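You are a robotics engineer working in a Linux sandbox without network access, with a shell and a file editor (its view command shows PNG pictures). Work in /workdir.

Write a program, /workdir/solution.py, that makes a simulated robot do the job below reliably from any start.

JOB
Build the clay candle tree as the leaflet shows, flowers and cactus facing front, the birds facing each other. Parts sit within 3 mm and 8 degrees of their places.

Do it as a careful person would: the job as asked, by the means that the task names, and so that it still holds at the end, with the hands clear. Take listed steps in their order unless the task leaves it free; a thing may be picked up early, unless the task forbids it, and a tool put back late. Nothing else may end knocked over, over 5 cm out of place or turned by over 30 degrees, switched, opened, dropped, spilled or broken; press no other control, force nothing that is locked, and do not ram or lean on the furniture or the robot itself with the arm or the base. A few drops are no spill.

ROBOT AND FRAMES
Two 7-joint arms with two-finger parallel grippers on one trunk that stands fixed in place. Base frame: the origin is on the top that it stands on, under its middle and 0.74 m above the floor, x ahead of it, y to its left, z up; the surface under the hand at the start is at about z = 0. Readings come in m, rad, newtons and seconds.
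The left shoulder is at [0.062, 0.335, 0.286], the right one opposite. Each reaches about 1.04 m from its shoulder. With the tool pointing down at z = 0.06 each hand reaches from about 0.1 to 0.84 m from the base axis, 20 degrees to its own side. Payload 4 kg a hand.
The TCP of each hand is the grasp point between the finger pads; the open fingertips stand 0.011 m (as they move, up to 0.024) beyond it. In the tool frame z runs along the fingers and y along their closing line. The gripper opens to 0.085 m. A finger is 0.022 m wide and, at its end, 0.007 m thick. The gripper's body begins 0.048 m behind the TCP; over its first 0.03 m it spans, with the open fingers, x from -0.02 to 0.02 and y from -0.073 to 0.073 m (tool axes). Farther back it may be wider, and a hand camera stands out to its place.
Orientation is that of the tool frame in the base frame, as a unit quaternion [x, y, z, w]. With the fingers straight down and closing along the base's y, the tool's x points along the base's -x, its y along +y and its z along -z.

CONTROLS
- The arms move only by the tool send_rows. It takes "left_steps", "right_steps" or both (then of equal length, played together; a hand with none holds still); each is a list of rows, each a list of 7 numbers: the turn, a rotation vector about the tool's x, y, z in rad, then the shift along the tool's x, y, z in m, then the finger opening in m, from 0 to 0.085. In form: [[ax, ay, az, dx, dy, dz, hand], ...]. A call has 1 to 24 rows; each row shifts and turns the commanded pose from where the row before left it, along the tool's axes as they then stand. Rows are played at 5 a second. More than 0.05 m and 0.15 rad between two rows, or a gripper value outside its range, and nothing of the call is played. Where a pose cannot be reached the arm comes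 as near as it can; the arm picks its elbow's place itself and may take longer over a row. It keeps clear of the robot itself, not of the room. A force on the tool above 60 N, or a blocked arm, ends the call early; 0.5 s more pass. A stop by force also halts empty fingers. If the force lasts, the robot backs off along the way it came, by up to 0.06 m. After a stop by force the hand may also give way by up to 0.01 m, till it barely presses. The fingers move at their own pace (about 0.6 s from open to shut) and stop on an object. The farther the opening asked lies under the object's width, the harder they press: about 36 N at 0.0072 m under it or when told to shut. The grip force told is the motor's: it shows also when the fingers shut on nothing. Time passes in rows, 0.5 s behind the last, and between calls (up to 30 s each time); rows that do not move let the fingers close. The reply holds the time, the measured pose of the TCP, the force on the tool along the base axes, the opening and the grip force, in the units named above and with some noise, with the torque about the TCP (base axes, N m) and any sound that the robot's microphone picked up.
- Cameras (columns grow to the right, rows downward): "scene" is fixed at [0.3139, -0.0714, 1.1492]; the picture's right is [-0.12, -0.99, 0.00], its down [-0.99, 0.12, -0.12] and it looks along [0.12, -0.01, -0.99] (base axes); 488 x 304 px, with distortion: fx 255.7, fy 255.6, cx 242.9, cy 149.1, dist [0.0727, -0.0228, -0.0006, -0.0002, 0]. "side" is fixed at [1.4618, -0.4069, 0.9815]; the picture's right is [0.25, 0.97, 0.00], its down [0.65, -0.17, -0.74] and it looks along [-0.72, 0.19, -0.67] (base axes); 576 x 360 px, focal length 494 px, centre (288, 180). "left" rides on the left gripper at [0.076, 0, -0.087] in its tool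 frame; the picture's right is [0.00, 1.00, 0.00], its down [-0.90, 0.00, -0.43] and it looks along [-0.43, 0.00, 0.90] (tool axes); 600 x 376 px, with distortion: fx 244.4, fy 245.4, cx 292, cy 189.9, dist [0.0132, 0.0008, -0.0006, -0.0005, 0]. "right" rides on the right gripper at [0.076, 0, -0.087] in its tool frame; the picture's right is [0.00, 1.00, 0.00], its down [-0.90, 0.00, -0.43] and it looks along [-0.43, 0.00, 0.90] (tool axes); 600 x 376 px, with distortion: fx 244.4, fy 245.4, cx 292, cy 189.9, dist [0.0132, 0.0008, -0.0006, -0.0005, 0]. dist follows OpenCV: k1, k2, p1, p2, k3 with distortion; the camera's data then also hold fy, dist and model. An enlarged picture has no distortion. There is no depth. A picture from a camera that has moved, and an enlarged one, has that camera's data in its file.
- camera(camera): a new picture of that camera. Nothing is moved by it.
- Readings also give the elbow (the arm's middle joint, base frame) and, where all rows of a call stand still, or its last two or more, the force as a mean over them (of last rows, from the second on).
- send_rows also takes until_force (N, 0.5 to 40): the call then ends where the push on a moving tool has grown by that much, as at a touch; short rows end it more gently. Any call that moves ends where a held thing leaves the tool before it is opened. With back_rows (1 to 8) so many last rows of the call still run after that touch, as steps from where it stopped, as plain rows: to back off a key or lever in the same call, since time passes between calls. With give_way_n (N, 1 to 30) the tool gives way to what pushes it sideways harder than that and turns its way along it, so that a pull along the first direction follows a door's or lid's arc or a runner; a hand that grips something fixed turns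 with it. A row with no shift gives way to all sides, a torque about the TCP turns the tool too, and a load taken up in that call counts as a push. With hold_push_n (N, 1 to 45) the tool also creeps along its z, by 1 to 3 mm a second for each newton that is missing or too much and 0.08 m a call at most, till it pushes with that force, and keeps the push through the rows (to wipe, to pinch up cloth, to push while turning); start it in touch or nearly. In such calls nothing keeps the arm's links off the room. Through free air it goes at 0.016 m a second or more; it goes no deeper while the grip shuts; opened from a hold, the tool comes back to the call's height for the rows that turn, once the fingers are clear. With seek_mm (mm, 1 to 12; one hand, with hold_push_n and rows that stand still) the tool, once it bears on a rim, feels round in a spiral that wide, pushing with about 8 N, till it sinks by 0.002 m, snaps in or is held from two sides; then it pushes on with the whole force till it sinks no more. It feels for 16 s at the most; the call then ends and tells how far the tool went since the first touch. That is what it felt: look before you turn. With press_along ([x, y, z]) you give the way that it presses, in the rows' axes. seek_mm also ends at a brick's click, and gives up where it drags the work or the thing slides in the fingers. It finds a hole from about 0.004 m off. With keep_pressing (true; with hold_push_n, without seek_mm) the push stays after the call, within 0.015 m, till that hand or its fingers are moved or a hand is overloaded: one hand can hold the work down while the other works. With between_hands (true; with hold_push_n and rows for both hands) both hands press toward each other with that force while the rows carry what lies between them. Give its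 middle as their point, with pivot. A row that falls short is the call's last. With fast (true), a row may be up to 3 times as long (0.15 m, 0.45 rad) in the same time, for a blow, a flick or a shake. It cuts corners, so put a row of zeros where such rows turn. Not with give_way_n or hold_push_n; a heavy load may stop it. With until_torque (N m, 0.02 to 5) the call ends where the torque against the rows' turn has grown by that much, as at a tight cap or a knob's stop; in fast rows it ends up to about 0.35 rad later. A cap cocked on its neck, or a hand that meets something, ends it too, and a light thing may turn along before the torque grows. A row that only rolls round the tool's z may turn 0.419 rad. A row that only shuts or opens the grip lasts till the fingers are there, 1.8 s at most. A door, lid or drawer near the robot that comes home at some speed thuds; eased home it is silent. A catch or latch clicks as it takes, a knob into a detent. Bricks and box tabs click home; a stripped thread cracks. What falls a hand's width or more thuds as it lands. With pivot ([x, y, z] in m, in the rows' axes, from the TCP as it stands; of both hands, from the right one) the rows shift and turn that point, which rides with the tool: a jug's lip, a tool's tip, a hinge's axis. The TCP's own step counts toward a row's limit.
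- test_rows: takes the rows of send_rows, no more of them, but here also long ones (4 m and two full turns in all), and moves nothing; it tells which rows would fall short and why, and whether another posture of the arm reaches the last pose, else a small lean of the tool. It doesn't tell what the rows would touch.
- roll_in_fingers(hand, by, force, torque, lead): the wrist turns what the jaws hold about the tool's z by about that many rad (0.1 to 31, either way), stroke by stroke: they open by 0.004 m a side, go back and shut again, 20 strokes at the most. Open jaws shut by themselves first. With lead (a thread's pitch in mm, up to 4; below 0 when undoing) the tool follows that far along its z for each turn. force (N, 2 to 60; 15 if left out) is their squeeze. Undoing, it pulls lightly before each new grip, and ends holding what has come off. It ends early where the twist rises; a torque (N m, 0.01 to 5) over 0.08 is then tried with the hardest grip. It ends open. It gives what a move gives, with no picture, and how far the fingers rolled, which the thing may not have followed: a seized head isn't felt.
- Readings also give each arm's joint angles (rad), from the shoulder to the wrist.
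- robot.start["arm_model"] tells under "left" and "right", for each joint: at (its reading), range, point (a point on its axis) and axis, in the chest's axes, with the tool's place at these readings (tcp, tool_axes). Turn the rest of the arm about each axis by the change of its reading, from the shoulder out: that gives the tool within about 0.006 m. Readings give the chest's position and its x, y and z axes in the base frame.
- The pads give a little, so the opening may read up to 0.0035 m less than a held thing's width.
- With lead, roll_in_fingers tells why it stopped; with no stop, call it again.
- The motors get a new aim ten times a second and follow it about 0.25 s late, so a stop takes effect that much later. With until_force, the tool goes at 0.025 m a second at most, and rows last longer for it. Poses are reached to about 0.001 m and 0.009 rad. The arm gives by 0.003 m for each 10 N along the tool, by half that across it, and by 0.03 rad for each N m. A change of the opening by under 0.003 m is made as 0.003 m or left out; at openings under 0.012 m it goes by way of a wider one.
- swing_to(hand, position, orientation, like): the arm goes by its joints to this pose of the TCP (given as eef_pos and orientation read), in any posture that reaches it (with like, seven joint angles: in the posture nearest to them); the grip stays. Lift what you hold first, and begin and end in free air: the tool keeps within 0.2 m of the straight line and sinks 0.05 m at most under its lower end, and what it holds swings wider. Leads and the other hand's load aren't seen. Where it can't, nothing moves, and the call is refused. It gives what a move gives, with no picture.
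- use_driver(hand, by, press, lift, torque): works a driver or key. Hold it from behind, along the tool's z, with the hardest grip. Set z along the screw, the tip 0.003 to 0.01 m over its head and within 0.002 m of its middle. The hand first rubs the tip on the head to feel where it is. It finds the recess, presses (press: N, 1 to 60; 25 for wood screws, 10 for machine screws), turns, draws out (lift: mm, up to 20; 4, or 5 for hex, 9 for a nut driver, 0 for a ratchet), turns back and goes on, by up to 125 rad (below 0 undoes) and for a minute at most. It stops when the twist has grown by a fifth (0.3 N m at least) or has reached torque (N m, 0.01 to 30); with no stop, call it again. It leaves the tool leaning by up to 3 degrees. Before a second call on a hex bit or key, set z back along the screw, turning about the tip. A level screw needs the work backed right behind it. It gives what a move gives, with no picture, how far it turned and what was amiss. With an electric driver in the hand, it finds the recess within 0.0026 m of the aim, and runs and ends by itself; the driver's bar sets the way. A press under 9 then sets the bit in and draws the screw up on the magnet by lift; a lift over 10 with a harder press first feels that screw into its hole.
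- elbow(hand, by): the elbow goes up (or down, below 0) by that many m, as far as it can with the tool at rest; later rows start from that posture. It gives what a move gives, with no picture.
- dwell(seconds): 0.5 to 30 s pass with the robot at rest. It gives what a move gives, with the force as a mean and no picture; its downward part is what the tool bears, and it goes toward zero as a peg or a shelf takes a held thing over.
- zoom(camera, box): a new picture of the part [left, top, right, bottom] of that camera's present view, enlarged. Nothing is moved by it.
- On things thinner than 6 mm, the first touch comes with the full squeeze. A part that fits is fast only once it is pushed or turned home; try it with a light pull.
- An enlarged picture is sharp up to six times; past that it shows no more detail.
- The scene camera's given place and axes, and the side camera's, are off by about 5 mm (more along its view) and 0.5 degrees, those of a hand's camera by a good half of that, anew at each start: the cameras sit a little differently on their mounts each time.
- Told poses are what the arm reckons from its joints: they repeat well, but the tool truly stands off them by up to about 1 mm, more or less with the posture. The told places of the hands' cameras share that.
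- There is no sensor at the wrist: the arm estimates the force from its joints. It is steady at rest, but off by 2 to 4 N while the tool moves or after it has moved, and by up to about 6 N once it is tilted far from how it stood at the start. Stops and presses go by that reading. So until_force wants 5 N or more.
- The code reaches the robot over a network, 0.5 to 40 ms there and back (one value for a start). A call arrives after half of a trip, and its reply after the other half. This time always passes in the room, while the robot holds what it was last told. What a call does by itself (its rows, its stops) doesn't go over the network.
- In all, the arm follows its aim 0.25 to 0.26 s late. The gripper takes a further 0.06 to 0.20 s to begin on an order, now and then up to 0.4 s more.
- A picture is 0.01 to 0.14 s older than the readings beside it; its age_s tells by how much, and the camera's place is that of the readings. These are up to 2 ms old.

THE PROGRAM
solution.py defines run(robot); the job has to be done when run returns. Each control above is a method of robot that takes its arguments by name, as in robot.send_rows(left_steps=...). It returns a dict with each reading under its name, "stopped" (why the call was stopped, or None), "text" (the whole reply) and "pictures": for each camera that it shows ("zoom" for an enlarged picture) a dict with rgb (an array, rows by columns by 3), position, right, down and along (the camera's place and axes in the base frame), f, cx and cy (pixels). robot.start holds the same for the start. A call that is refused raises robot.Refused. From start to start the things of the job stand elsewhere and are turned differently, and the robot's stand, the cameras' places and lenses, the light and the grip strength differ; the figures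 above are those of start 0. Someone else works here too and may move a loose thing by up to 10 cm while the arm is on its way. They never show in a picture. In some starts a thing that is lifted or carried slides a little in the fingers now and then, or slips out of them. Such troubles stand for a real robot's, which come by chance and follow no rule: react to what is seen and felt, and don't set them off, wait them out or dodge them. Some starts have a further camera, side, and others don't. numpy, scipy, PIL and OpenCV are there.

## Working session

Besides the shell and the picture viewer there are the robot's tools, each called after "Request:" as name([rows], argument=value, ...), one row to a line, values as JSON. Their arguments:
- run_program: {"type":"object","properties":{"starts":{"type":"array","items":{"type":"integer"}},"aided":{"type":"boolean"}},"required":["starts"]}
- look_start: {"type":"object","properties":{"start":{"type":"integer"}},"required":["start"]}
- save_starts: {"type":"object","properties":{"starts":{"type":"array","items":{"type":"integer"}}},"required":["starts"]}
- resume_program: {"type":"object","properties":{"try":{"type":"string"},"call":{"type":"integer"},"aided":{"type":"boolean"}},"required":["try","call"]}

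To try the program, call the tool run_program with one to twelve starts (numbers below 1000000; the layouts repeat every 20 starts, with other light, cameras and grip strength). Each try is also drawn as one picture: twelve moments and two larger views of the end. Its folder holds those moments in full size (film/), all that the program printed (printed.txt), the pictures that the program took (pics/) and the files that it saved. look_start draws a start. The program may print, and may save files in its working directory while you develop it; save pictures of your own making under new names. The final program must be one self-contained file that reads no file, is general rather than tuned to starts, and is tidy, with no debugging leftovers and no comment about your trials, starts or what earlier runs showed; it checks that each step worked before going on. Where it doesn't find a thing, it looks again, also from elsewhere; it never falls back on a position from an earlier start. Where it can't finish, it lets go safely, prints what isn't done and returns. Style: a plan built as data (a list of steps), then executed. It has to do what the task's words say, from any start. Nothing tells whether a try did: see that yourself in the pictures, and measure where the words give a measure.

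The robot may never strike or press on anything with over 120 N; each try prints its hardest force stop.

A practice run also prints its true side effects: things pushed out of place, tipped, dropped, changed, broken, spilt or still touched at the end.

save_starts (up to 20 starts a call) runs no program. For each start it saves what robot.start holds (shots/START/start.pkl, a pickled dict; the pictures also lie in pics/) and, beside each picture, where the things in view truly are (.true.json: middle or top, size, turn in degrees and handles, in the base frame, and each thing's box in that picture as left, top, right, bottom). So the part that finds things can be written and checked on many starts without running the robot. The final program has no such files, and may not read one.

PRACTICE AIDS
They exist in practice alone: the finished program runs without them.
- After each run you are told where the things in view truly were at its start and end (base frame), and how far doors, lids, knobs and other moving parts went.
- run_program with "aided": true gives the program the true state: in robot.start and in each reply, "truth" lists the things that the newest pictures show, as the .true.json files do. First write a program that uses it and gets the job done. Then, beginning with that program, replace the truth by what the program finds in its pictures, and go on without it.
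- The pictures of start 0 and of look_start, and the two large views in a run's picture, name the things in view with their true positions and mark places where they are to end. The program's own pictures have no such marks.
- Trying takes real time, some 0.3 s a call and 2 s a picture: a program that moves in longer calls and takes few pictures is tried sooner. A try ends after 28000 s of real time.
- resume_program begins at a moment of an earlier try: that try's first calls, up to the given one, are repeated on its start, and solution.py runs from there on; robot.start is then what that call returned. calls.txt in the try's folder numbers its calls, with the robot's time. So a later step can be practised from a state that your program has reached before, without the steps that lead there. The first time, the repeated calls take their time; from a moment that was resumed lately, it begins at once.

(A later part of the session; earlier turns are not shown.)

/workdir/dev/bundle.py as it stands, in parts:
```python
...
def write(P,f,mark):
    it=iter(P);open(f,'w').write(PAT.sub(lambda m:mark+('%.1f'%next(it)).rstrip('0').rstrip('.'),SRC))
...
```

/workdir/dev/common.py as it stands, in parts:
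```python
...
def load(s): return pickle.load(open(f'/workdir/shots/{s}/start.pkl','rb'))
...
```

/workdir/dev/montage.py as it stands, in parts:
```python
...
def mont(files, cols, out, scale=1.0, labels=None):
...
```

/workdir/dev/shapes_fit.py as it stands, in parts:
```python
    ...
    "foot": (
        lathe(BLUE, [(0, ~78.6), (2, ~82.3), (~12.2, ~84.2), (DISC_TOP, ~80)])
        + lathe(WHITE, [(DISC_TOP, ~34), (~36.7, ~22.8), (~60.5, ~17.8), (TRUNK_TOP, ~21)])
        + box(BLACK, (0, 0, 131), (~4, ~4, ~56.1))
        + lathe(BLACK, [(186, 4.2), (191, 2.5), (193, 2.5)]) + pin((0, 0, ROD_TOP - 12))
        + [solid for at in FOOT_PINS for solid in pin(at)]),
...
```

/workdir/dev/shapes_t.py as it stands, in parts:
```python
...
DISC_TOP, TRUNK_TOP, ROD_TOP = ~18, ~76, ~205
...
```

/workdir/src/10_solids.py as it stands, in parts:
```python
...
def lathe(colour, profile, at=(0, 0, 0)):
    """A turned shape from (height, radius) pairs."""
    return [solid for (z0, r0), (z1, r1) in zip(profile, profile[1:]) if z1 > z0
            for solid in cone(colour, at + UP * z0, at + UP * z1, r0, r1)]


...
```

```bash
cd /workdir && cat dev/bundle.py dev/common.py dev/montage.py dev/x_base.py
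```

```text
import sys,re,glob,pickle,json; sys.path.insert(0,'/workdir/dev')
from common import loadpic,load,truth
from montage import mont
G={}
for f in ('00_head','10_solids','30_view'): exec(open(f'/workdir/src/{f}.py').read(),G)
globals().update({k:v for k,v in G.items() if not k.startswith('__')})
SRC=open('/workdir/dev/shapes_t.py').read()
PAT=re.compile(r'~(\d+\.?\d*)')
P0=np.array([float(m) for m in PAT.findall(SRC)]);cnt=iter(range(999))
CODE=compile(PAT.sub(lambda m:f'_P[{next(cnt)}]',SRC),'s','exec')
def build(P):
    g=dict(G);g['_P']=P;exec(CODE,g);return g['SHAPES']
def write(P,f,mark):
    it=iter(P);open(f,'w').write(PAT.sub(lambda m:mark+('%.1f'%next(it)).rstrip('0').rstrip('.'),SRC))
NM={'clay tree foot':'foot','clay cactus':'cactus','clay pineapple':'pineapple','yellow clay flower':'yellow flower','pink clay flower':'pink flower','clay bird':'bird','candle cup':'cup'}
def fingers(g):
    dy=37-(85.4-g)/2;tip=11+np.sqrt(57.49**2-dy**2)-44
    return both_ways(box(UNKNOWN,(0,g/2+3.8,tip-18.75),(11.5,4.3,19.2))+box(UNKNOWN,(0,g/2+10,tip-25),(8.5,5,19))+box(UNKNOWN,(0,g/2+18,tip-48),(15,17,11)))+box(UNKNOWN,(0,0,-70),(20,70,24))
CAM=None
def pics():
    out=[]
    for run in sys.argv[2:]:
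        for f in sorted(glob.glob(f'/workdir/runs/{run}*/pics/*zoom.png')):
            out.append((f,loadpic(f)))
    return out
if __name__=='__main__':
    d=load(9)
    mounts={h:inverse(pose(d[h+'_eef_pos'],Rotation.from_quat(d[h+'_orientation']).as_matrix()))@told_frame(d['pictures'][h]) for h in('left','right')}
    objs=[[NM.get(t['name'],t['name']),pose([*t['centre'][:2],0])@yawed(t['yaw']*DEG)] for t in truth(9)]
    objs+=[['candle',pose([0.585,-0.545,0])]]
    V=[]
    for f,p in pics():
        n=f.split('/')[-1][:3];run=f.split('/')[-3][:3]
        if run=='003': h=0
        elif run=='006': h=1
        else: h=int(len([v for v in V if v['run']=='004'])<9)
        rgb=p['rgb'].reshape(-1,3).astype(float)
        V.append(dict(p=p,h=h,run=run,f=run+'_'+n,T=told_frame(p),grey=np.array([[160,172,182.],[150,152,160.]][h]),d=np.zeros(6)))
    HE=[np.zeros(6),np.zeros(6)];P=P0.copy()
    try: HE,objs,ds=pickle.load(open('/workdir/dev/b.pkl','rb'));[v.update(d=ds.get(v['f'],np.zeros(6))) for v in V]
    except FileNotFoundError: pass
    D=lambda x:pose(x[:3],x[3:])
    for it,(reach,shape) in enumerate(eval(sys.argv[1])):
        S=build(P);dS=[]
        if shape:
            for i in range(len(P)):
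                Q=P.copy();Q[i]+=0.01;dS.append(build(Q))
        no,nv=len(objs),len(V);N=12+3*no+6*nv+len(P)
        H=np.zeros((N,N));b=np.zeros(N);ims=[];allr=[]
        for vi,v in enumerate(V):
            view=View.of(v['p'],v['T']@D(HE[v['h']])@D(v['d']),v['grey'])
            placed=[turned(S[k],T) for k,T in objs];fing=turned(fingers(85.3),v['T']@inverse(mounts[['left','right'][v['h']]]))
            im=np.ascontiguousarray(v['p']['rgb'][...,::-1]).copy();im=cv2.resize(im,None,fx=1.5,fy=1.5,interpolation=cv2.INTER_CUBIC)
            for oi,(k,T) in enumerate(objs):
                c=view.local(T[:3,3])
                if c[2]<0.05 or view.focal/c[2]<1400: continue
                e=outline(view,placed[oi],[s for j in range(no) if j!=oi for s in placed[j]]+fing,120000)
                if e is None: continue
                uv=view.project(e.points);rr=max(2,int(reach*view.focal/c[2]/1000))
                off,w=find_edges(view,e,uv,rr)
                w=w/(1+(off/(rr/3+.3))**2)*min(e.length,1500)/len(off)/10
                L=view.local(e.points)
                g=np.c_[e.normals*view.focal/L[:,2:],-(e.normals*L[:,:2]).sum(1)*view.focal/L[:,2]**2]
                gw=g@view.frame[:3,:3].T
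                J=np.zeros((len(uv),N));Jc=np.c_[-g,-np.cross(L,g)]
                J[:,6*v['h']:6*v['h']+6]=Jc;J[:,12+3*no+6*vi:][:,:6]=Jc
                J[:,12+3*oi:][:,:3]=np.c_[gw[:,:2],np.cross(e.points-T[:3,3],gw)[:,2]]
                if shape:
                    X=apply(inverse(T),e.points);gl=gw@T[:3,:3]
                    for si in np.unique(e.solid):
                        m=e.solid==si;s=S[k][si];u=(X[m]-s.centre)@np.linalg.inv(s.axes).T
                        for i in range(len(P)):
                            s2=dS[i][k][si]
                            if s2.taper==s.taper and (s2.centre==s.centre).all() and (s2.axes==s.axes).all(): continue
                            u2=u.copy();u2[:,:2]*=((1+s2.taper*u[:,2])/(1+s.taper*u[:,2]+1e-9))[:,None]
                            J[m,N-len(P)+i]=((u2@s2.axes.T+s2.centre-X[m])*gl[m]).sum(1)/0.01
                H+=(J*w[:,None]).T@J;b+=J.T@(w*off);allr.append(np.abs(off[w>0])*c[2]/view.focal*1000)
                for q,o,n,ww in zip(uv,off,e.normals,w):
                    im[int(q[1]*1.5),int(q[0]*1.5)]=(0,0,0) if ww==0 else (255,255,0)
            ims.append(im[::-1,::-1].copy())
        sig=np.r_[np.tile([.004]*3+[.006]*3,2),np.tile([.001,.001,.02],no),np.tile([.0004]*3+[.0012]*3,nv),np.maximum(P0*0.03,0.6)]
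        x0=np.r_[HE[0],HE[1],np.zeros(3*no),np.concatenate([v['d'] for v in V]),P-P0]
        sig[12+3*(no-1):][:2]=0.01
        H+=np.diag(sig**-2.);b-=x0/sig**2
        x=np.linalg.solve(H,b)
        HE=[HE[0]+x[:6],HE[1]+x[6:12]]
        for oi,o in enumerate(objs): dx=x[12+3*oi:][:3];o[1]=shifted(o[1]@yawed(dx[2]),[dx[0],dx[1],0])
        for vi,v in enumerate(V): v['d']=v['d']+x[12+3*no+6*vi:][:6]
        P=P+x[N-len(P):]
        print(it,'median mm',np.median(np.concatenate(allr)).round(3),np.round(HE[0]*1000,1),np.round(HE[1]*1000,1),flush=True)
    print('view noise',np.round(np.std([v['d'] for v in V],0)*1000,2))
    pickle.dump((HE,objs,{v['f']:v['d'] for v in V}),open('/workdir/dev/b.pkl','wb'))
    write(P,'/workdir/dev/shapes_fit.py','~')
    for v,im in zip(V,ims): cv2.imwrite(f"/workdir/dev/ov_{v['f']}.png",im)
import numpy as np, cv2, pickle, json, glob
def load(s): return pickle.load(open(f'/workdir/shots/{s}/start.pkl','rb'))
def truth(s):
    d={}
    for f in glob.glob(f'/workdir/shots/{s}/pics/*.true.json'):
        for t in json.load(open(f))['things']:
            d[(t['name'],tuple(t['centre']))]=t
    return list(d.values())
def proj(p,X):
    X=np.asarray(X,float)-np.asarray(p['position'])
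    x=X@np.asarray(p['right']);y=X@np.asarray(p['down']);z=X@np.asarray(p['along'])
    x=x/z;y=y/z
    if 'dist' in p:
        k1,k2,p1,p2,k3=p['dist'];r2=x*x+y*y
        g=1+k1*r2+k2*r2*r2+k3*r2**3
        x,y=x*g+2*p1*x*y+p2*(r2+2*x*x),y*g+p1*(r2+2*y*y)+2*p2*x*y
    return np.stack([p['f']*x+p['cx'],p.get('fy',p['f'])*y+p['cy']],-1)
def loadpic(f):
    p=json.load(open(f[:-4]+'.json'))
    p={k:(np.array(v) if isinstance(v,list) else v) for k,v in p.items()}
    p['rgb']=cv2.imread(f)[...,::-1].copy()
    return p
def rect(p,o,a,b,ar,br,res,step):
    A=np.arange(ar[0],ar[1],res);B=np.arange(br[1],br[0],-res)
    X=np.array(o)+A[None,:,None]*np.array(a)/1000+B[:,None,None]*np.array(b)/1000
    uv=proj(p,X).astype(np.float32)
    im=cv2.remap(np.ascontiguousarray(p['rgb'][...,::-1]),uv[...,0]-.5,uv[...,1]-.5,cv2.INTER_CUBIC)
    o=im.copy()
    for v in range(int(np.ceil(ar[0]/step))*step,int(ar[1]),step):
        x=int((v-ar[0])/res);cv2.line(o,(x,0),(x,len(B)),(0,0,255) if v==0 else (255,255,0),1)
        if v%(2*step)==0: cv2.putText(im,str(v),(x+1,len(B)-3),0,0.35,(0,0,255),1);cv2.putText(o,str(v),(x+1,len(B)-3),0,0.35,(0,0,255),1)
    for v in range(int(np.ceil(br[0]/step))*step,int(br[1]),step):
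        y=int((br[1]-v)/res);cv2.line(o,(0,y),(len(A),y),(0,0,255) if v==0 else (255,255,0),1)
        if v%(2*step)==0: cv2.putText(im,str(v),(1,y-1),0,0.35,(0,0,255),1);cv2.putText(o,str(v),(1,y-1),0,0.35,(0,0,255),1)
    return cv2.addWeighted(im,0.6,o,0.4,0)
import cv2, numpy as np, sys
def mont(files, cols, out, scale=1.0, labels=None):
    ims=[]
    for i,f in enumerate(files):
        im=cv2.imread(f) if isinstance(f,str) else f
        im=cv2.resize(im,None,fx=scale,fy=scale,interpolation=cv2.INTER_AREA if scale<1 else cv2.INTER_CUBIC)
        lab=labels[i] if labels else (f if isinstance(f,str) else str(i))
        cv2.putText(im,lab[-40:],(3,12),0,0.4,(0,0,0),3);cv2.putText(im,lab[-40:],(3,12),0,0.4,(255,255,255),1)
        ims.append(im)
    h=max(i.shape[0] for i in ims);w=max(i.shape[1] for i in ims)
    rows=(len(ims)+cols-1)//cols
    M=np.zeros((rows*h,cols*w,3),np.uint8)
    for i,im in enumerate(ims):
        r,c=divmod(i,cols);M[r*h:r*h+im.shape[0],c*w:c*w+im.shape[1]]=im
    cv2.imwrite(out,M)
if __name__=='__main__':
    mont(sys.argv[4:],int(sys.argv[2]),sys.argv[1],float(sys.argv[3]))
import numpy as np, json, pickle, time
from scipy.spatial.transform import Rotation as Rot
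CAM_P=np.array([0.0775,0,-0.0865]); a_=np.radians(25.48)
CAM_R=np.array([[0,1,0],[-np.cos(a_),0,-np.sin(a_)],[-np.sin(a_),0,np.cos(a_)]]).T
def down(yaw,tilt=0.0):
    # yaw: direction of tool x (camera side) in the base frame; tilt>0: the body leans toward the camera side
    x=np.array([np.cos(yaw),np.sin(yaw),0]);z=np.array([0,0,-1.0])
    R=np.stack([x,np.cross(z,x),z],1)
    return R@Rot.from_rotvec([0,-tilt,0]).as_matrix()
class X:
    def __init__(s,robot):
        s.r=robot; s.last=dict(robot.start); s.grip={h:min(0.085,s.last[h+'_grip_width']) for h in('left','right')}; s.log=[]
    def upd(s,r):
        s.last.update(r); return r
    def pose(s,h): return np.array(s.last[h+'_eef_pos']),Rot.from_quat(s.last[h+'_orientation']).as_matrix()
    def rows(s,h,p,R,step=0.04,astep=0.14,g=None):
        p0,R0=s.pose(h); p=np.array(p,float)
        rv=Rot.from_matrix(R0.T@R).as_rotvec()
        n=max(1,int(np.ceil(max(np.linalg.norm(p-p0)/step,np.linalg.norm(rv)/astep))))
        rows=[]
        for i in range(n):
            Ri=R0@Rot.from_rotvec(rv*i/n).as_matrix()
            rows.append([*map(float,rv/n),*map(float,Ri.T@(p-p0)/n),s.grip[h] if g is None else g])
        return rows
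    def move(s,h,p,R,step=0.04,astep=0.14,**kw):
        rows=s.rows(h,p,R,step,astep)
        for i in range(0,len(rows),24):
            r=s.upd(s.r.send_rows(**{h+'_steps':rows[i:i+24]},**kw))
            if r['stopped']: print('STOP',r['stopped']); break
        p1,R1=s.pose(h)
        print(h,'t',r['t'],'err',np.round((p1-p)*1000,1),np.round(Rot.from_matrix(R.T@R1).as_rotvec(),4),'q',r[h+'_joint angles'],'F',r[h+'_contact_force'],list(r['pictures']))
        return r
    def hand(s,h,g):
        s.grip[h]=g
        r=s.upd(s.r.send_rows(**{h+'_steps':[[0,0,0,0,0,0,g]]}));print('grip',r[h+'_grip_width'],r[h+'_gripper_force'],r['t']);return r
    def swing(s,h,p,R,like=None):
        kw={} if like is None else {'like':list(like)}
        r=s.upd(s.r.swing_to(hand=h,position=[float(v) for v in p],orientation=Rot.from_matrix(R).as_quat().tolist(),**kw))
        p1,R1=s.pose(h)
        print(h,'swing t',r['t'],'err',np.round((p1-p)*1000,1),'q',r[h+'_joint angles'],r['stopped'])
        return r
    def viewpose(s,tgt,az,tilt,dist,off=0.25):
        R=down(az,tilt); Rc=R@CAM_R
        d=Rc@np.array([0,-np.sin(off),np.cos(off)])
        return np.array(tgt)-dist*d-R@CAM_P,R
    def zoom(s,h,tgt,k=6):
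        p,R=s.pose(h); Rc=R@CAM_R; v=Rc.T@(np.array(tgt)-p-R@CAM_P)
        u,w=292+244.4*v[0]/v[2],190+245*v[1]/v[2]
        hw,hh=300/k,188/k
        u=min(max(u,hw),600-hw);w=min(max(w,hh),376-hh)
        r=s.r.zoom(camera=h,box=[u-hw,w-hh,u+hw,w+hh])
        return r['pictures']['zoom']

def rodrigues(axis,ang):
    K=np.array([[0,-axis[2],axis[1]],[axis[2],0,-axis[0]],[-axis[1],axis[0],0]])
    return np.eye(3)+np.sin(ang)[...,None,None]*K+(1-np.cos(ang))[...,None,None]*(K@K)
class Kin:
    def __init__(s,m,chest):
        s.at=np.array(m['at']);s.rng=np.array(m['range']);s.pt=np.array(m['point'])+chest
        s.ax=np.array(m['axis']);s.ax/=np.linalg.norm(s.ax,axis=1)[:,None]
        s.tcp=np.array(m['tcp'])+chest;s.R=Rot.from_matrix(np.array(m['tool_axes']).T).as_matrix()
    def fk(s,q):
        q=np.atleast_2d(q);R=np.broadcast_to(np.eye(3),(len(q),3,3));t=np.zeros((len(q),3));P=[];A=[]
        for i in range(7):
            P.append(R@s.pt[i]+t);A.append(R@s.ax[i])
            R=R@rodrigues(s.ax[i],q[:,i]-s.at[i]);t=P[-1]-R@s.pt[i]
        return R@s.tcp+t,R@s.R,np.stack(P,1),np.stack(A,1)
    def ik(s,p,R,q,it=40):
        q=np.array(np.atleast_2d(q),float)
        for _ in range(it):
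            pp,RR,P,A=s.fk(q)
            e=np.concatenate([p-pp,0.3*Rot.from_matrix(R@RR.transpose(0,2,1)).as_rotvec()],1)
            J=np.concatenate([np.cross(A,pp[:,None]-P),0.3*A],2).transpose(0,2,1).copy()
            J[:,:,2]=0
            dq=(J.transpose(0,2,1)@np.linalg.solve(J@J.transpose(0,2,1)+1e-4*np.eye(6),e[...,None]))[...,0]
            q+=dq*np.minimum(1,0.5/(np.abs(dq).max(1,keepdims=True)+1e-9))
        q=(q+np.pi)%(2*np.pi)-np.pi
        ok=(np.linalg.norm(e,axis=1)<1e-3)&(q>s.rng[:,0]+.03).all(1)&(q<s.rng[:,1]-.03).all(1)
        return q,ok
def best_q(kin,p,R):
    rs=np.random.RandomState(0)
    q=np.stack([rs.uniform(-2,2,60),np.full(60,.4),rs.choice([0,0,.3,-.3,.7,-.7],60),np.full(60,1.4),rs.uniform(-.5,.5,60),np.full(60,1.2),rs.uniform(-3,3,60)],1)
    q,ok=kin.ik(np.array(p),R,q)
    if not ok.any(): return None
    q=q[ok];c=np.abs(q[:,2])+.3*np.abs(q[:,4])+(q[:,1]<-.6)*3+(np.abs(q[:,0])>2.2)*3
    return q[c.argmin()]
```

```bash
cd /workdir/dev && python -c "
from montage import mont
import glob
f=sorted(glob.glob('ov_003_*.png'))
mont(f[:6],2,'m1.png',0.9)
mont(f[6:12],2,'m2.png',0.9)
"
```

```text
(no output)
```

View /workdir/dev/m1.png

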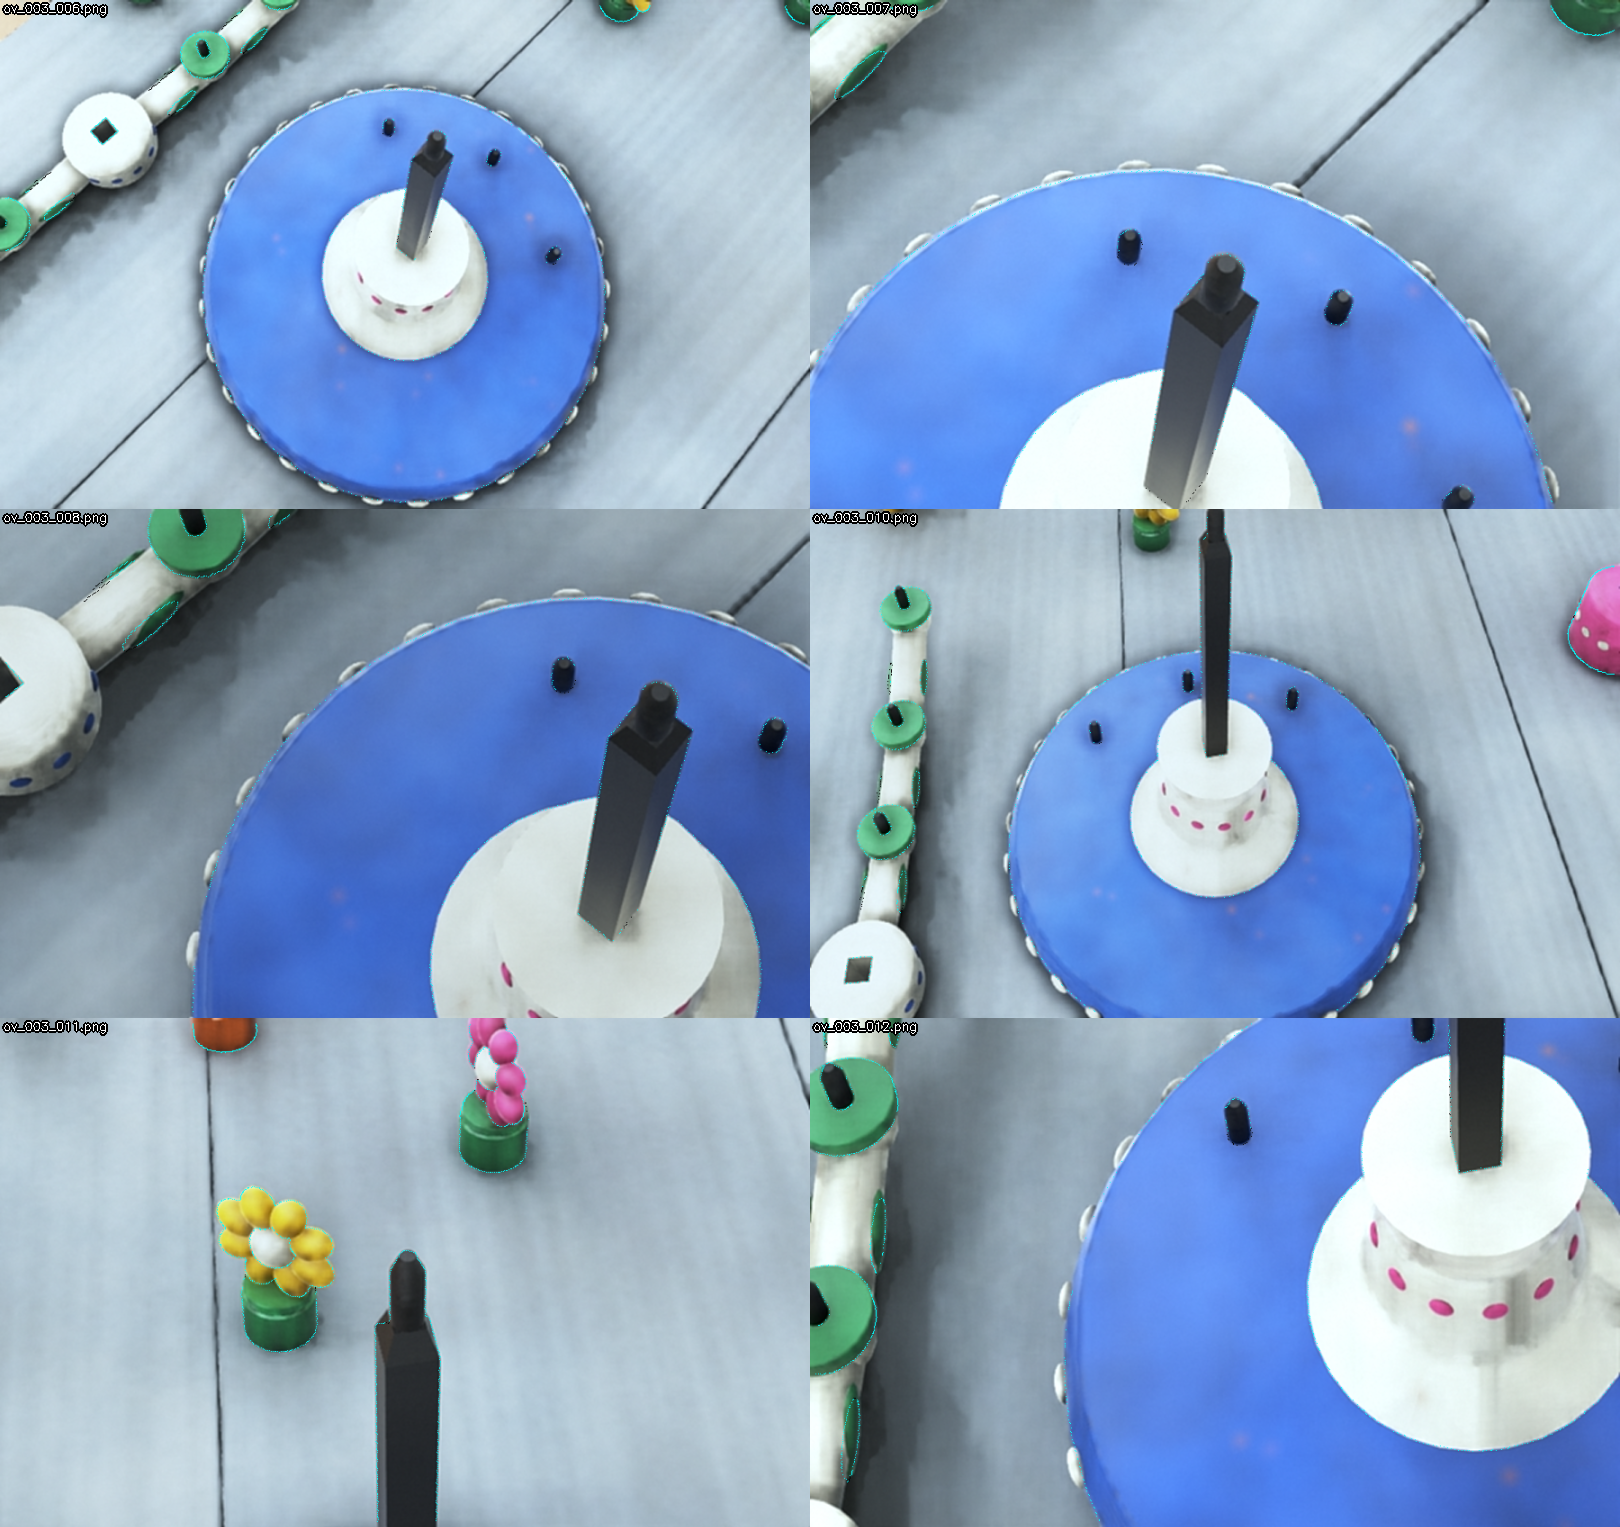

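View /workdir/start0/pics/000_scene.png

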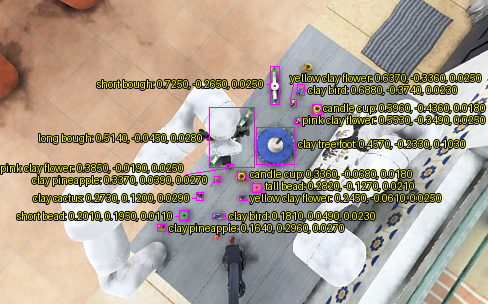

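View /workdir/dev/m2.png

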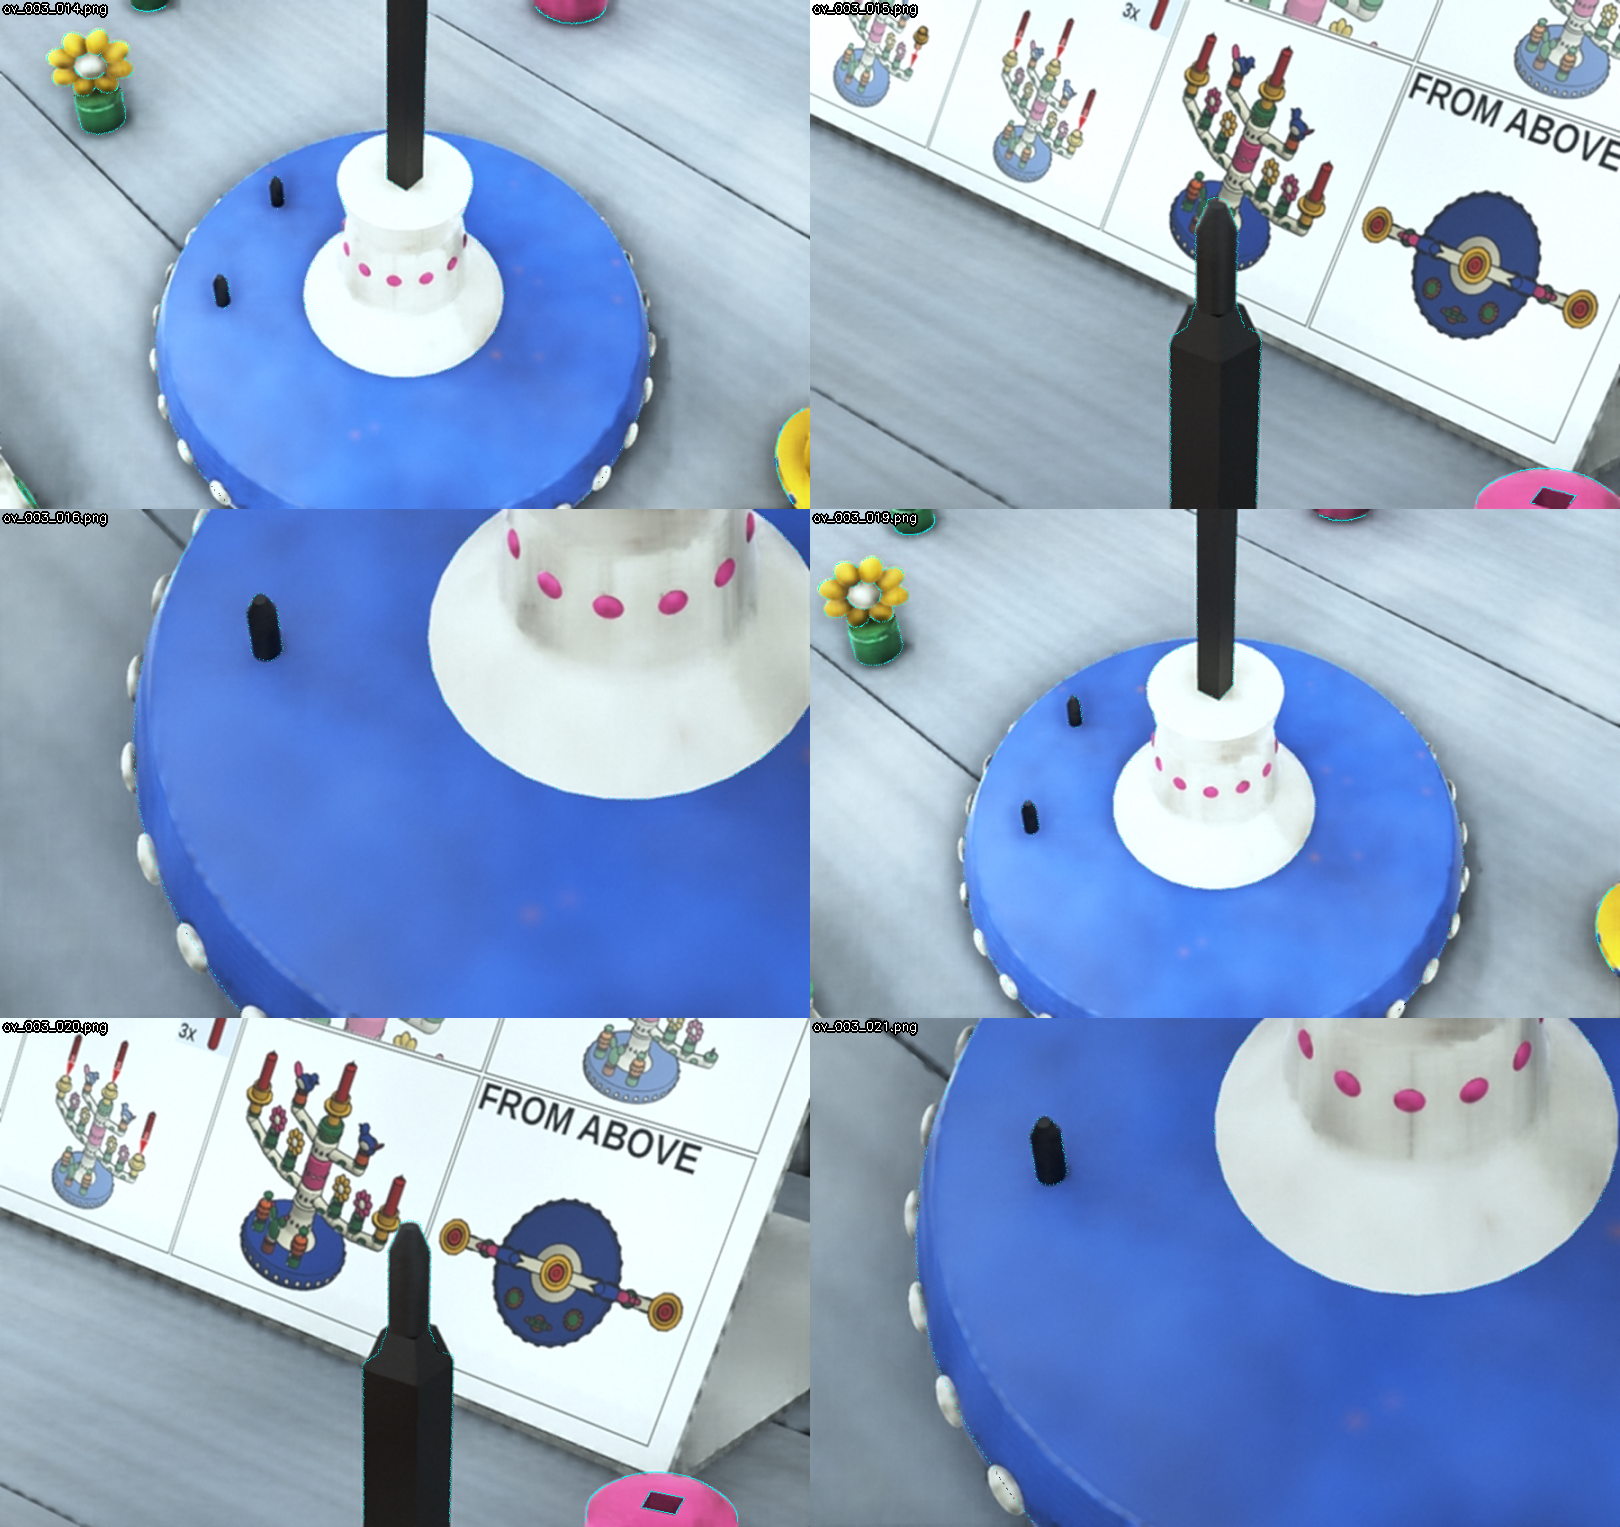

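```bash
cd /workdir/dev && cp shapes_fit.py shapes_t.py && python - <<'E'
s=open('shapes_t.py').read()
s=s.replace("lathe(BLUE, [(0, ~78.6), (2, ~82.3), (~12.2, ~84.2), (DISC_TOP, ~80)])","lathe(BLUE, [(0, ~80), (3, ~82.5), (~17, ~82.5), (DISC_TOP, ~78)])")
s=s.replace("""box(BLACK, (0, 0, 131), (~4, ~4, ~56.1))
        + lathe(BLACK, [(186, 4.2), (191, 2.5), (193, 2.5)])""","""box(BLACK, (0, 0, 131), (~4, ~4, ~56.1))
        + lathe(BLACK, [(187, ~4.8), (~191, ~3.2)])""")
open('shapes_t.py','w').write(s)
E
time python bundle.py "[(1.5,1),(1,1),(1,1),(0.8,1)]" 003 004 006 && cp shapes_fit.py shapes_t.py && python bundle.py "[(1,1),(0.8,1),(0.8,1)]" 003 004 006 && cat shapes_fit.py && python -c "
from montage import mont
import glob
f=sorted(glob.glob('ov_004_*.png'))+sorted(glob.glob('ov_006_*.png'))
mont(f[:12],3,'m1.png',0.7)
mont(f[12:24],3,'m2.png',0.7)
"
```

```text
0 median mm 0.132 [ 1.7  2.6  2.6 -3.8 -1.5 -5.7] [-2.5  3.2  5.5  2.1  0.   3.1]
1 median mm 0.126 [ 1.8  2.6  2.6 -3.9 -1.7 -5.6] [-2.5  3.2  5.4  2.1  0.2  3.3]
2 median mm 0.121 [ 1.8  2.6  2.5 -3.9 -1.7 -5.6] [-2.5  3.3  5.4  2.3  0.3  3.1]
3 median mm 0.119 [ 1.8  2.7  2.5 -3.8 -1.7 -5.6] [-2.4  3.3  5.3  2.5  0.2  3.2]
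view noise [0.13 0.19 0.16 0.5  0.38 0.45]
0 median mm 0.122 [ 1.7  2.8  2.5 -3.6 -1.7 -5.6] [-2.4  3.3  5.3  2.3  0.2  3.3]
1 median mm 0.114 [ 1.7  2.9  2.4 -3.5 -1.7 -5.5] [-2.3  3.3  5.2  2.5  0.3  3.4]
2 median mm 0.114 [ 1.7  2.9  2.4 -3.4 -1.8 -5.5] [-2.3  3.3  5.2  2.4  0.2  3.3]
view noise [0.13 0.19 0.14 0.53 0.4  0.43]

# ---------------------------------------------------------------- the kit

def pin(at):
    return lathe(BLACK, [(0, 2.5), (~9.4, 2.5), (~12.7, ~1.2)], at)


def collar(colour):
    return lathe(colour, [(0, ~8.8), (0.5, ~9.7), (~12.2, ~9.8), (13, ~9.9), (~17.2, ~9.1)])


def hub(colour, height):
    body = lathe(colour, [(0, ~15), (~3.2, ~18.8), (height - ~3.3, ~18.8), (height, ~15)])
    return body + box(SHADE, (0, 0, height / 2), (~4.4, ~4.3, height / 2 + 0.02))


def flower(colour):
    petal = ball(colour, (~11.6, 0, 0), (~6.2, ~3.9, ~4.6))
    head = ball(WHITE, (0, 0, 0), np.multiply((1, 0, 1), ~6.8) + (0, ~6.1, 0))
    for angle in np.arange(22.5, 360, 45):
        head += turned(petal, pose(turn=(0, angle * DEG, 0)))
    return collar(GREEN) + turned(head, pose(UP * ~32.2 * MM))


def bough(seats, leaves, root):
    """Seats are (distance, height of the seat, height of the branch under it)."""
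    half, joint = [], (12, 0, root)
    for x, top, middle in seats:
        half += cone(WHITE, joint, (x, 0, middle), 7.5, 7.5) + ball(WHITE, (x, 0, middle), 7.5)
        half += cone(WHITE, (x, 0, middle), (x, 0, top - 2), 7, 7) + pin((x, 0, top))
        half += lathe(GREEN, [(-~5, ~10.7), (-0.6, ~10.9), (0, ~10.3)], (x, 0, top))
        joint = (x, 0, middle)
    for (x, z, slope), side in itertools.product(leaves, (-1, 1)):
        half += ball(GREEN, (x, side * ~7.2, z), (~9, ~0.9, ~4.2), slope)
    return hub(WHITE, HUB_HEIGHT) + both_ways(half)


HUB_HEIGHT = ~26.2
DISC_TOP, TRUNK_TOP, ROD_TOP = ~23.3, ~76.5, ~204.3
FOOT_PINS = [(0, -~61.1, DISC_TOP)] + [(side * ~43.2, -~43.2, DISC_TOP) for side in (-1, 1)]
LONG_SEATS = [(~56, ~21.4, 9), (~102.1, ~27.4, 14), (~152.1, ~44.5, 30)]
SHORT_SEATS = [(~73.9, ~36.3, 20)]
CUP_TOP, CUP_FLOOR = ~36.1, 22
SHAPES = {
    "foot": (
        lathe(BLUE, [(0, ~78.3), (3, ~82.7), (~12.8, ~84.2), (DISC_TOP, ~79.6)])
        + lathe(WHITE, [(DISC_TOP, ~34), (~36.8, ~23.1), (~60, ~17.9), (TRUNK_TOP, ~21)])
        + box(BLACK, (0, 0, 131), (~4, ~4, ~56.6))
        + lathe(BLACK, [(187, ~3.2), (~190.9, ~3.6)]) + pin((0, 0, ROD_TOP - 12))
        + [solid for at in FOOT_PINS for solid in pin(at)]),
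    "long bough": bough(LONG_SEATS, [(~34.2, ~10.3, 0), (~78.3, ~11.6, 6), (~127, ~22.9, 18)], 10),
    "short bough": bough(SHORT_SEATS, [(~46.7, ~17.8, 10)], 10),
    "tall bead": hub(PINK, 42),
    "short bead": hub(GREEN, 22),
    "pink flower": flower(PINK),
    "yellow flower": flower(YELLOW),
    "cactus": (
        collar(ORANGE) + ball(GREEN, (0, 0, ~30.2), (~11.7, ~4.8, ~15.8))
        + both_ways(ball(GREEN, (~11, 0, ~48.2), (~10.3, ~3.8, ~7.3), ~60.2)
                    + ball(PINK, (~16.7, 0, ~58.6), ~3.2))),
    "pineapple": (
        collar(GREEN) + ball(ORANGE, (0, 0, ~29.4), np.multiply((1, 1, 0), ~12.4) + UP * ~14.1)
        + lathe(GREEN, [(40, ~3.1), (~50.1, ~7.8), (~53.7, ~2.5)])),
    "bird": (
        collar(ORANGE) + ball(BLUE, (~0.1, 0, ~25.2), (~17.6, ~9.3, ~9.5), ~11.9)
        + ball(BLUE, (~13, 0, ~38), ~7.2)
        + cone(YELLOW, (20, 0, ~38.2), (~26.1, 0, ~38), ~2.5, 0.2)
        + ball(PINK, (-~19.9, 0, ~32), (~11.7, ~7, ~2.7), -~41.2)
        + [ball(WHITE, (-~1.9, side * ~8.7, ~26.3), (~10.4, ~2.3, ~5.4), -~9.5)[0] for side in (-1, 1)]),
    "cup": (
        lathe(YELLOW, [(0, ~9), (0.5, ~9.9), (~14, ~9.8), (~20.1, ~20.9), (~23.1, ~21)])
        + lathe(YELLOW, [(21, ~13.4), (CUP_TOP, ~14.5)])
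        + lathe(SHADE, [(CUP_TOP - 1, 9.5), (CUP_TOP + 0.02, ~10.7)])),
    "candle": lathe(RED, [(0, ~7.2), (~2.9, ~8.7), (~55.9, ~8.9), (~59.7, ~4.2)])
    + lathe(WHITE, [(60, 0.6), (65, 0.6)]),
}

real	0m13.348s
user	0m22.027s
sys	0m0.224s
```

View /workdir/dev/m1.png

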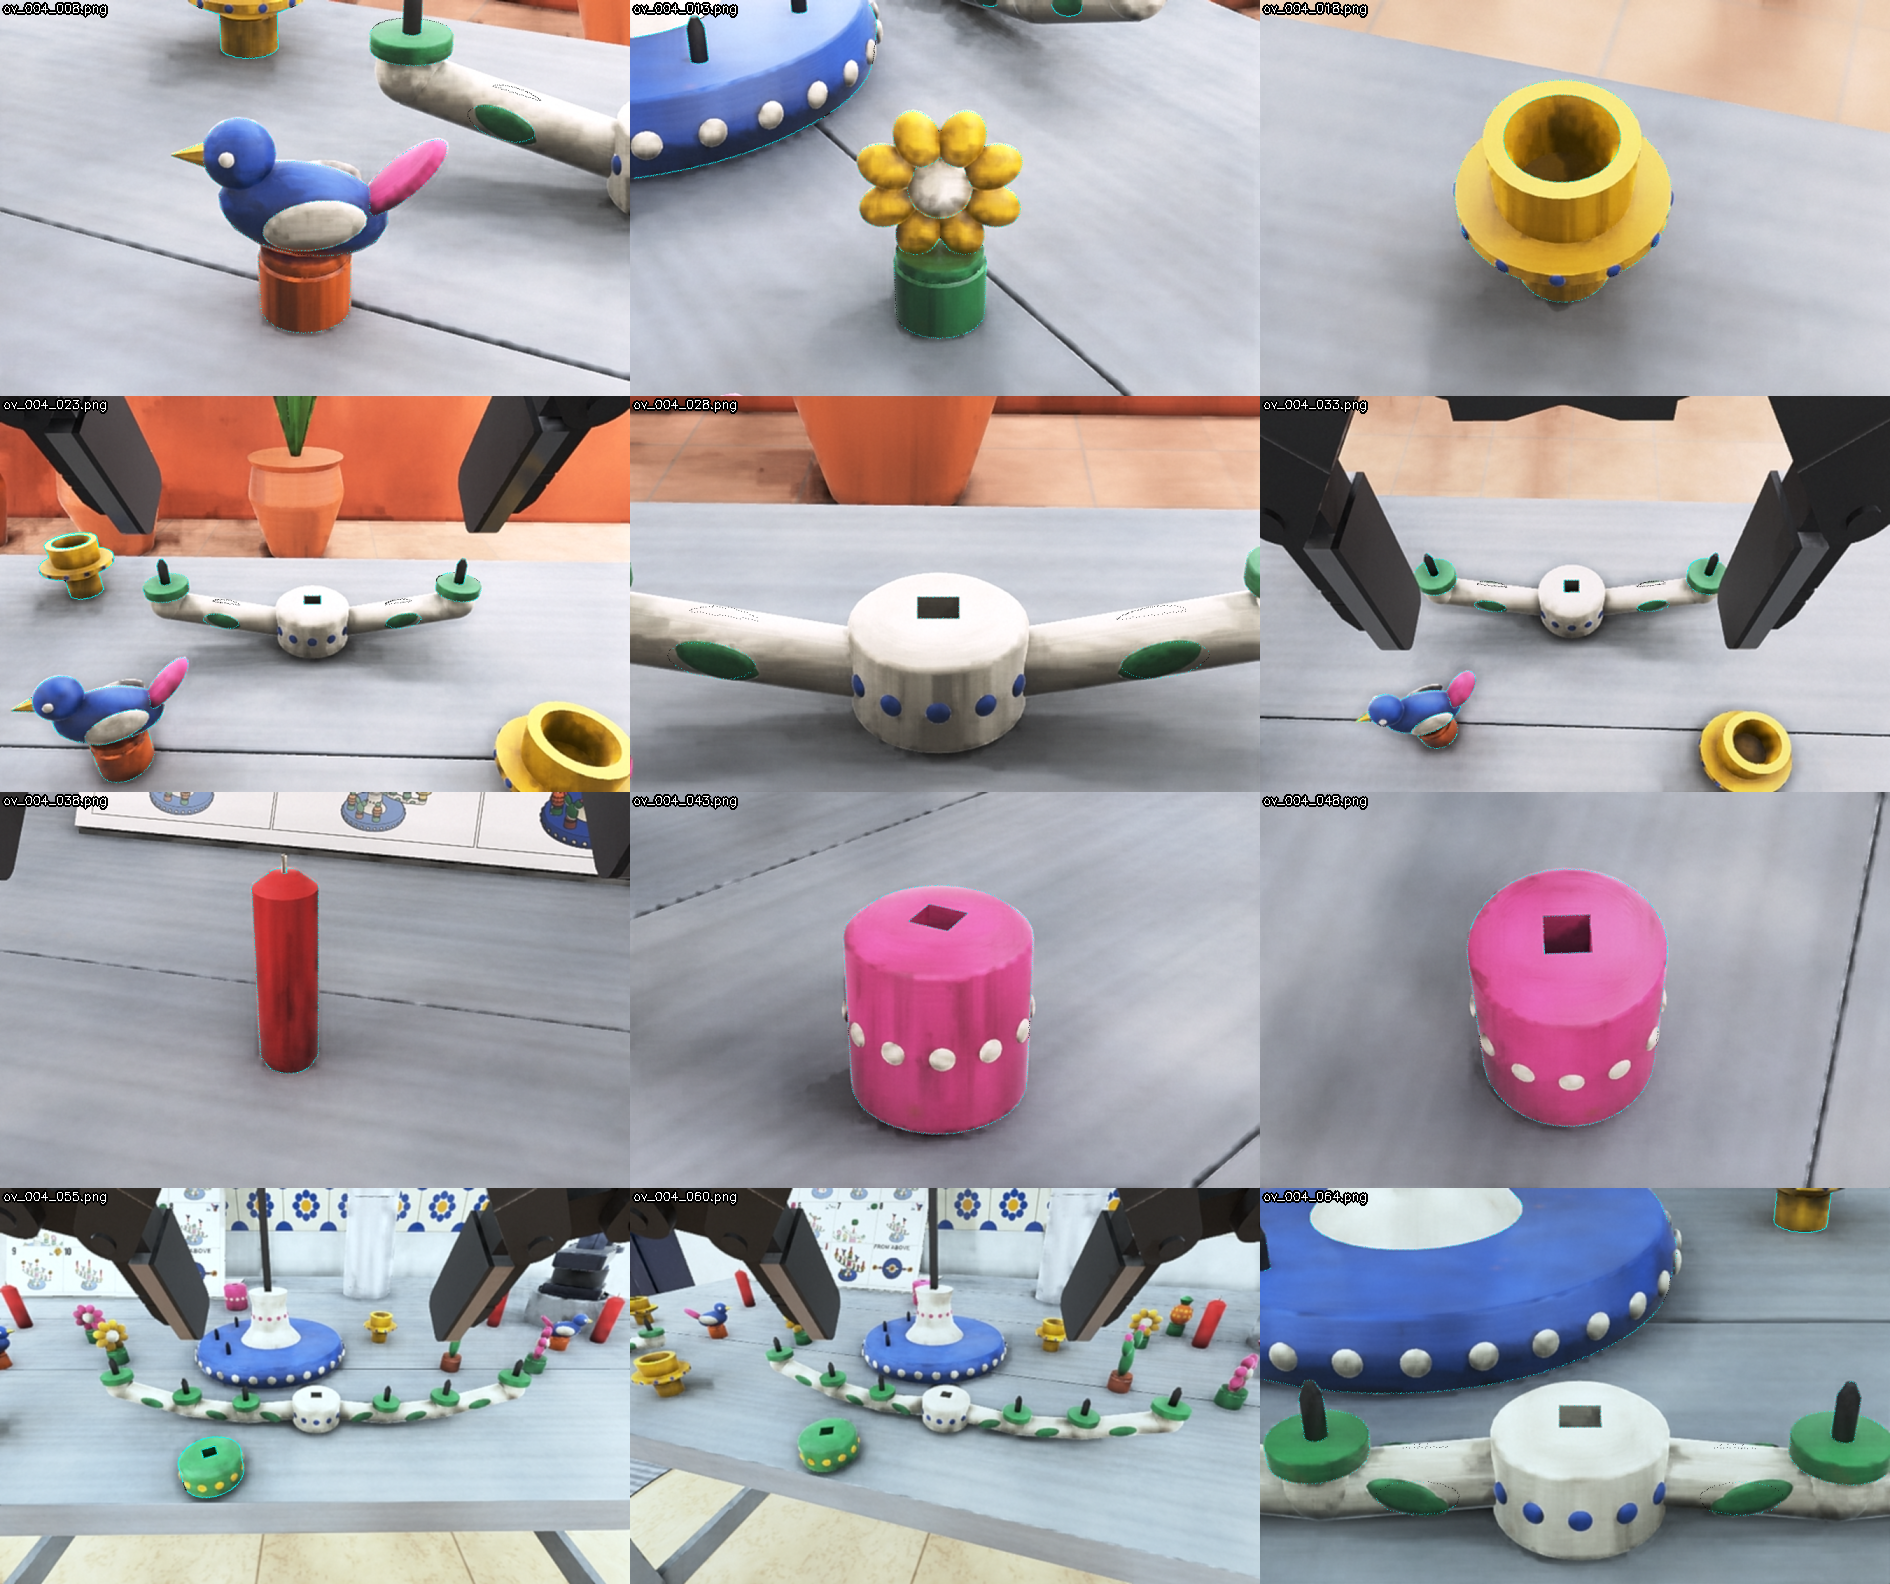

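```bash
cd /workdir/dev && python -c "
from montage import mont
from common import *
ims=[np.ascontiguousarray(load(s)['pictures']['scene']['rgb'][...,::-1]) for s in range(20)]
mont(ims,4,'m1.png',1.0)
d=load(0);print(d.keys());print(d['arm_model']);print({k:v for k,v in d['pictures']['scene'].items() if k!='rgb'})
print(load(3)['arm_model']['left']['point'],load(3)['chest position'] if 'chest position' in d else '')
"
```

```text
dict_keys(['stopped', 'text', 't', 'left_eef_pos', 'left_orientation', 'left_contact_force', 'left_ft_torque', 'left_grip_width', 'left_gripper_force', 'left_joint angles', 'left_elbow', 'right_eef_pos', 'right_orientation', 'right_contact_force', 'right_ft_torque', 'right_grip_width', 'right_gripper_force', 'right_joint angles', 'right_elbow', 'chest position', 'chest axes', 'pictures', 'arm_model'])
{'left': {'at': [0.41678, 0.67143, -0.79447, 0.89047, 0.466, 1.72316, 2.12913], 'range': [[-3.05433, 3.05433], [-2.19911, 2.19911], [-3.05433, 3.05433], [0.03491, 2.53073], [-3.05433, 3.05433], [-2.04204, 2.04204], [-3.05433, 3.05433]], 'point': [[0.06, 0.33, -0.1283], [0.0622, 0.3349, 0.0], [0.1844, 0.2878, 0.1647], [0.2991, 0.2321, 0.3323], [0.4031, 0.0548, 0.3671], [0.4584, -0.0341, 0.3834], [0.4584, -0.0344, 0.2159]], 'axis': [[0.0, 0.0, -1.0], [0.4048, 0.9144, 0.0], [0.5689, -0.2519, 0.7829], [0.7944, 0.4146, -0.4439], [0.5233, -0.8382, 0.1536], [0.8483, 0.5296, 0.0], [0.001, -0.0015, -1.0]], 'slides': [False, False, False, False, False, False, False], 'tcp': [0.4585, -0.0346, 0.0739], 'tool_axes': [[-1.0, 0.0002, -0.001], [0.0002, 1.0, -0.0015], [0.001, -0.0015, -1.0]]}, 'right': {'at': [0.85678, 0.39968, 1.61059, 1.77483, -0.40561, 1.39853, -2.31099], 'range': [[-3.05433, 3.05433], [-2.19911, 2.19911], [-3.05433, 3.05433], [0.03491, 2.53073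], [-3.05433, 3.05433], [-2.04204, 2.04204], [-3.05433, 3.05433]], 'point': [[0.06, -0.33, -0.1283], [0.0641, -0.3335, 0.0], [0.1225, -0.2758, 0.1938], [0.1801, -0.2097, 0.3852], [0.3226, -0.357, 0.3469], [0.3931, -0.434, 0.3288], [0.3933, -0.4339, 0.1613]], 'axis': [[0.0, 0.0, 1.0], [-0.7558, 0.6548, 0.0], [-0.2548, -0.2941, -0.9212], [0.6328, 0.6696, -0.3888], [-0.6644, 0.7275, 0.1715], [0.7384, 0.6744, -0.0001], [0.0001, 0.0001, 1.0]], 'slides': [False, False, False, False, False, False, False], 'tcp': [0.3932, -0.4339, 0.0193], 'tool_axes': [[-1.0, 0.0001, 0.0001], [0.0001, 1.0, -0.0001], [-0.0001, -0.0001, -1.0]]}}
{'position': array([ 0.3139, -0.0714,  1.1492]), 'right': array([-0.1209, -0.9927,  0.    ]), 'down': array([-0.9857,  0.1201, -0.1183]), 'along': array([ 0.1174, -0.0143, -0.993 ]), 'f': 255.7, 'cx': 242.9, 'cy': 149.1, 'fy': 255.6, 'dist': array([ 0.0727, -0.0228, -0.0006, -0.0002,  0.    ]), 'model': 'radial', 'age_s': 0.075}
[[0.06, 0.33, -0.1283], [0.0623, 0.3349, 0.0], [0.1561, 0.2984, 0.1849], [0.2431, 0.2514, 0.3707], [0.3842, 0.1116, 0.3073], [0.4579, 0.0428, 0.2747], [0.4578, 0.0427, 0.1072]] [-0.0002, 0.0001, 0.2856]
```

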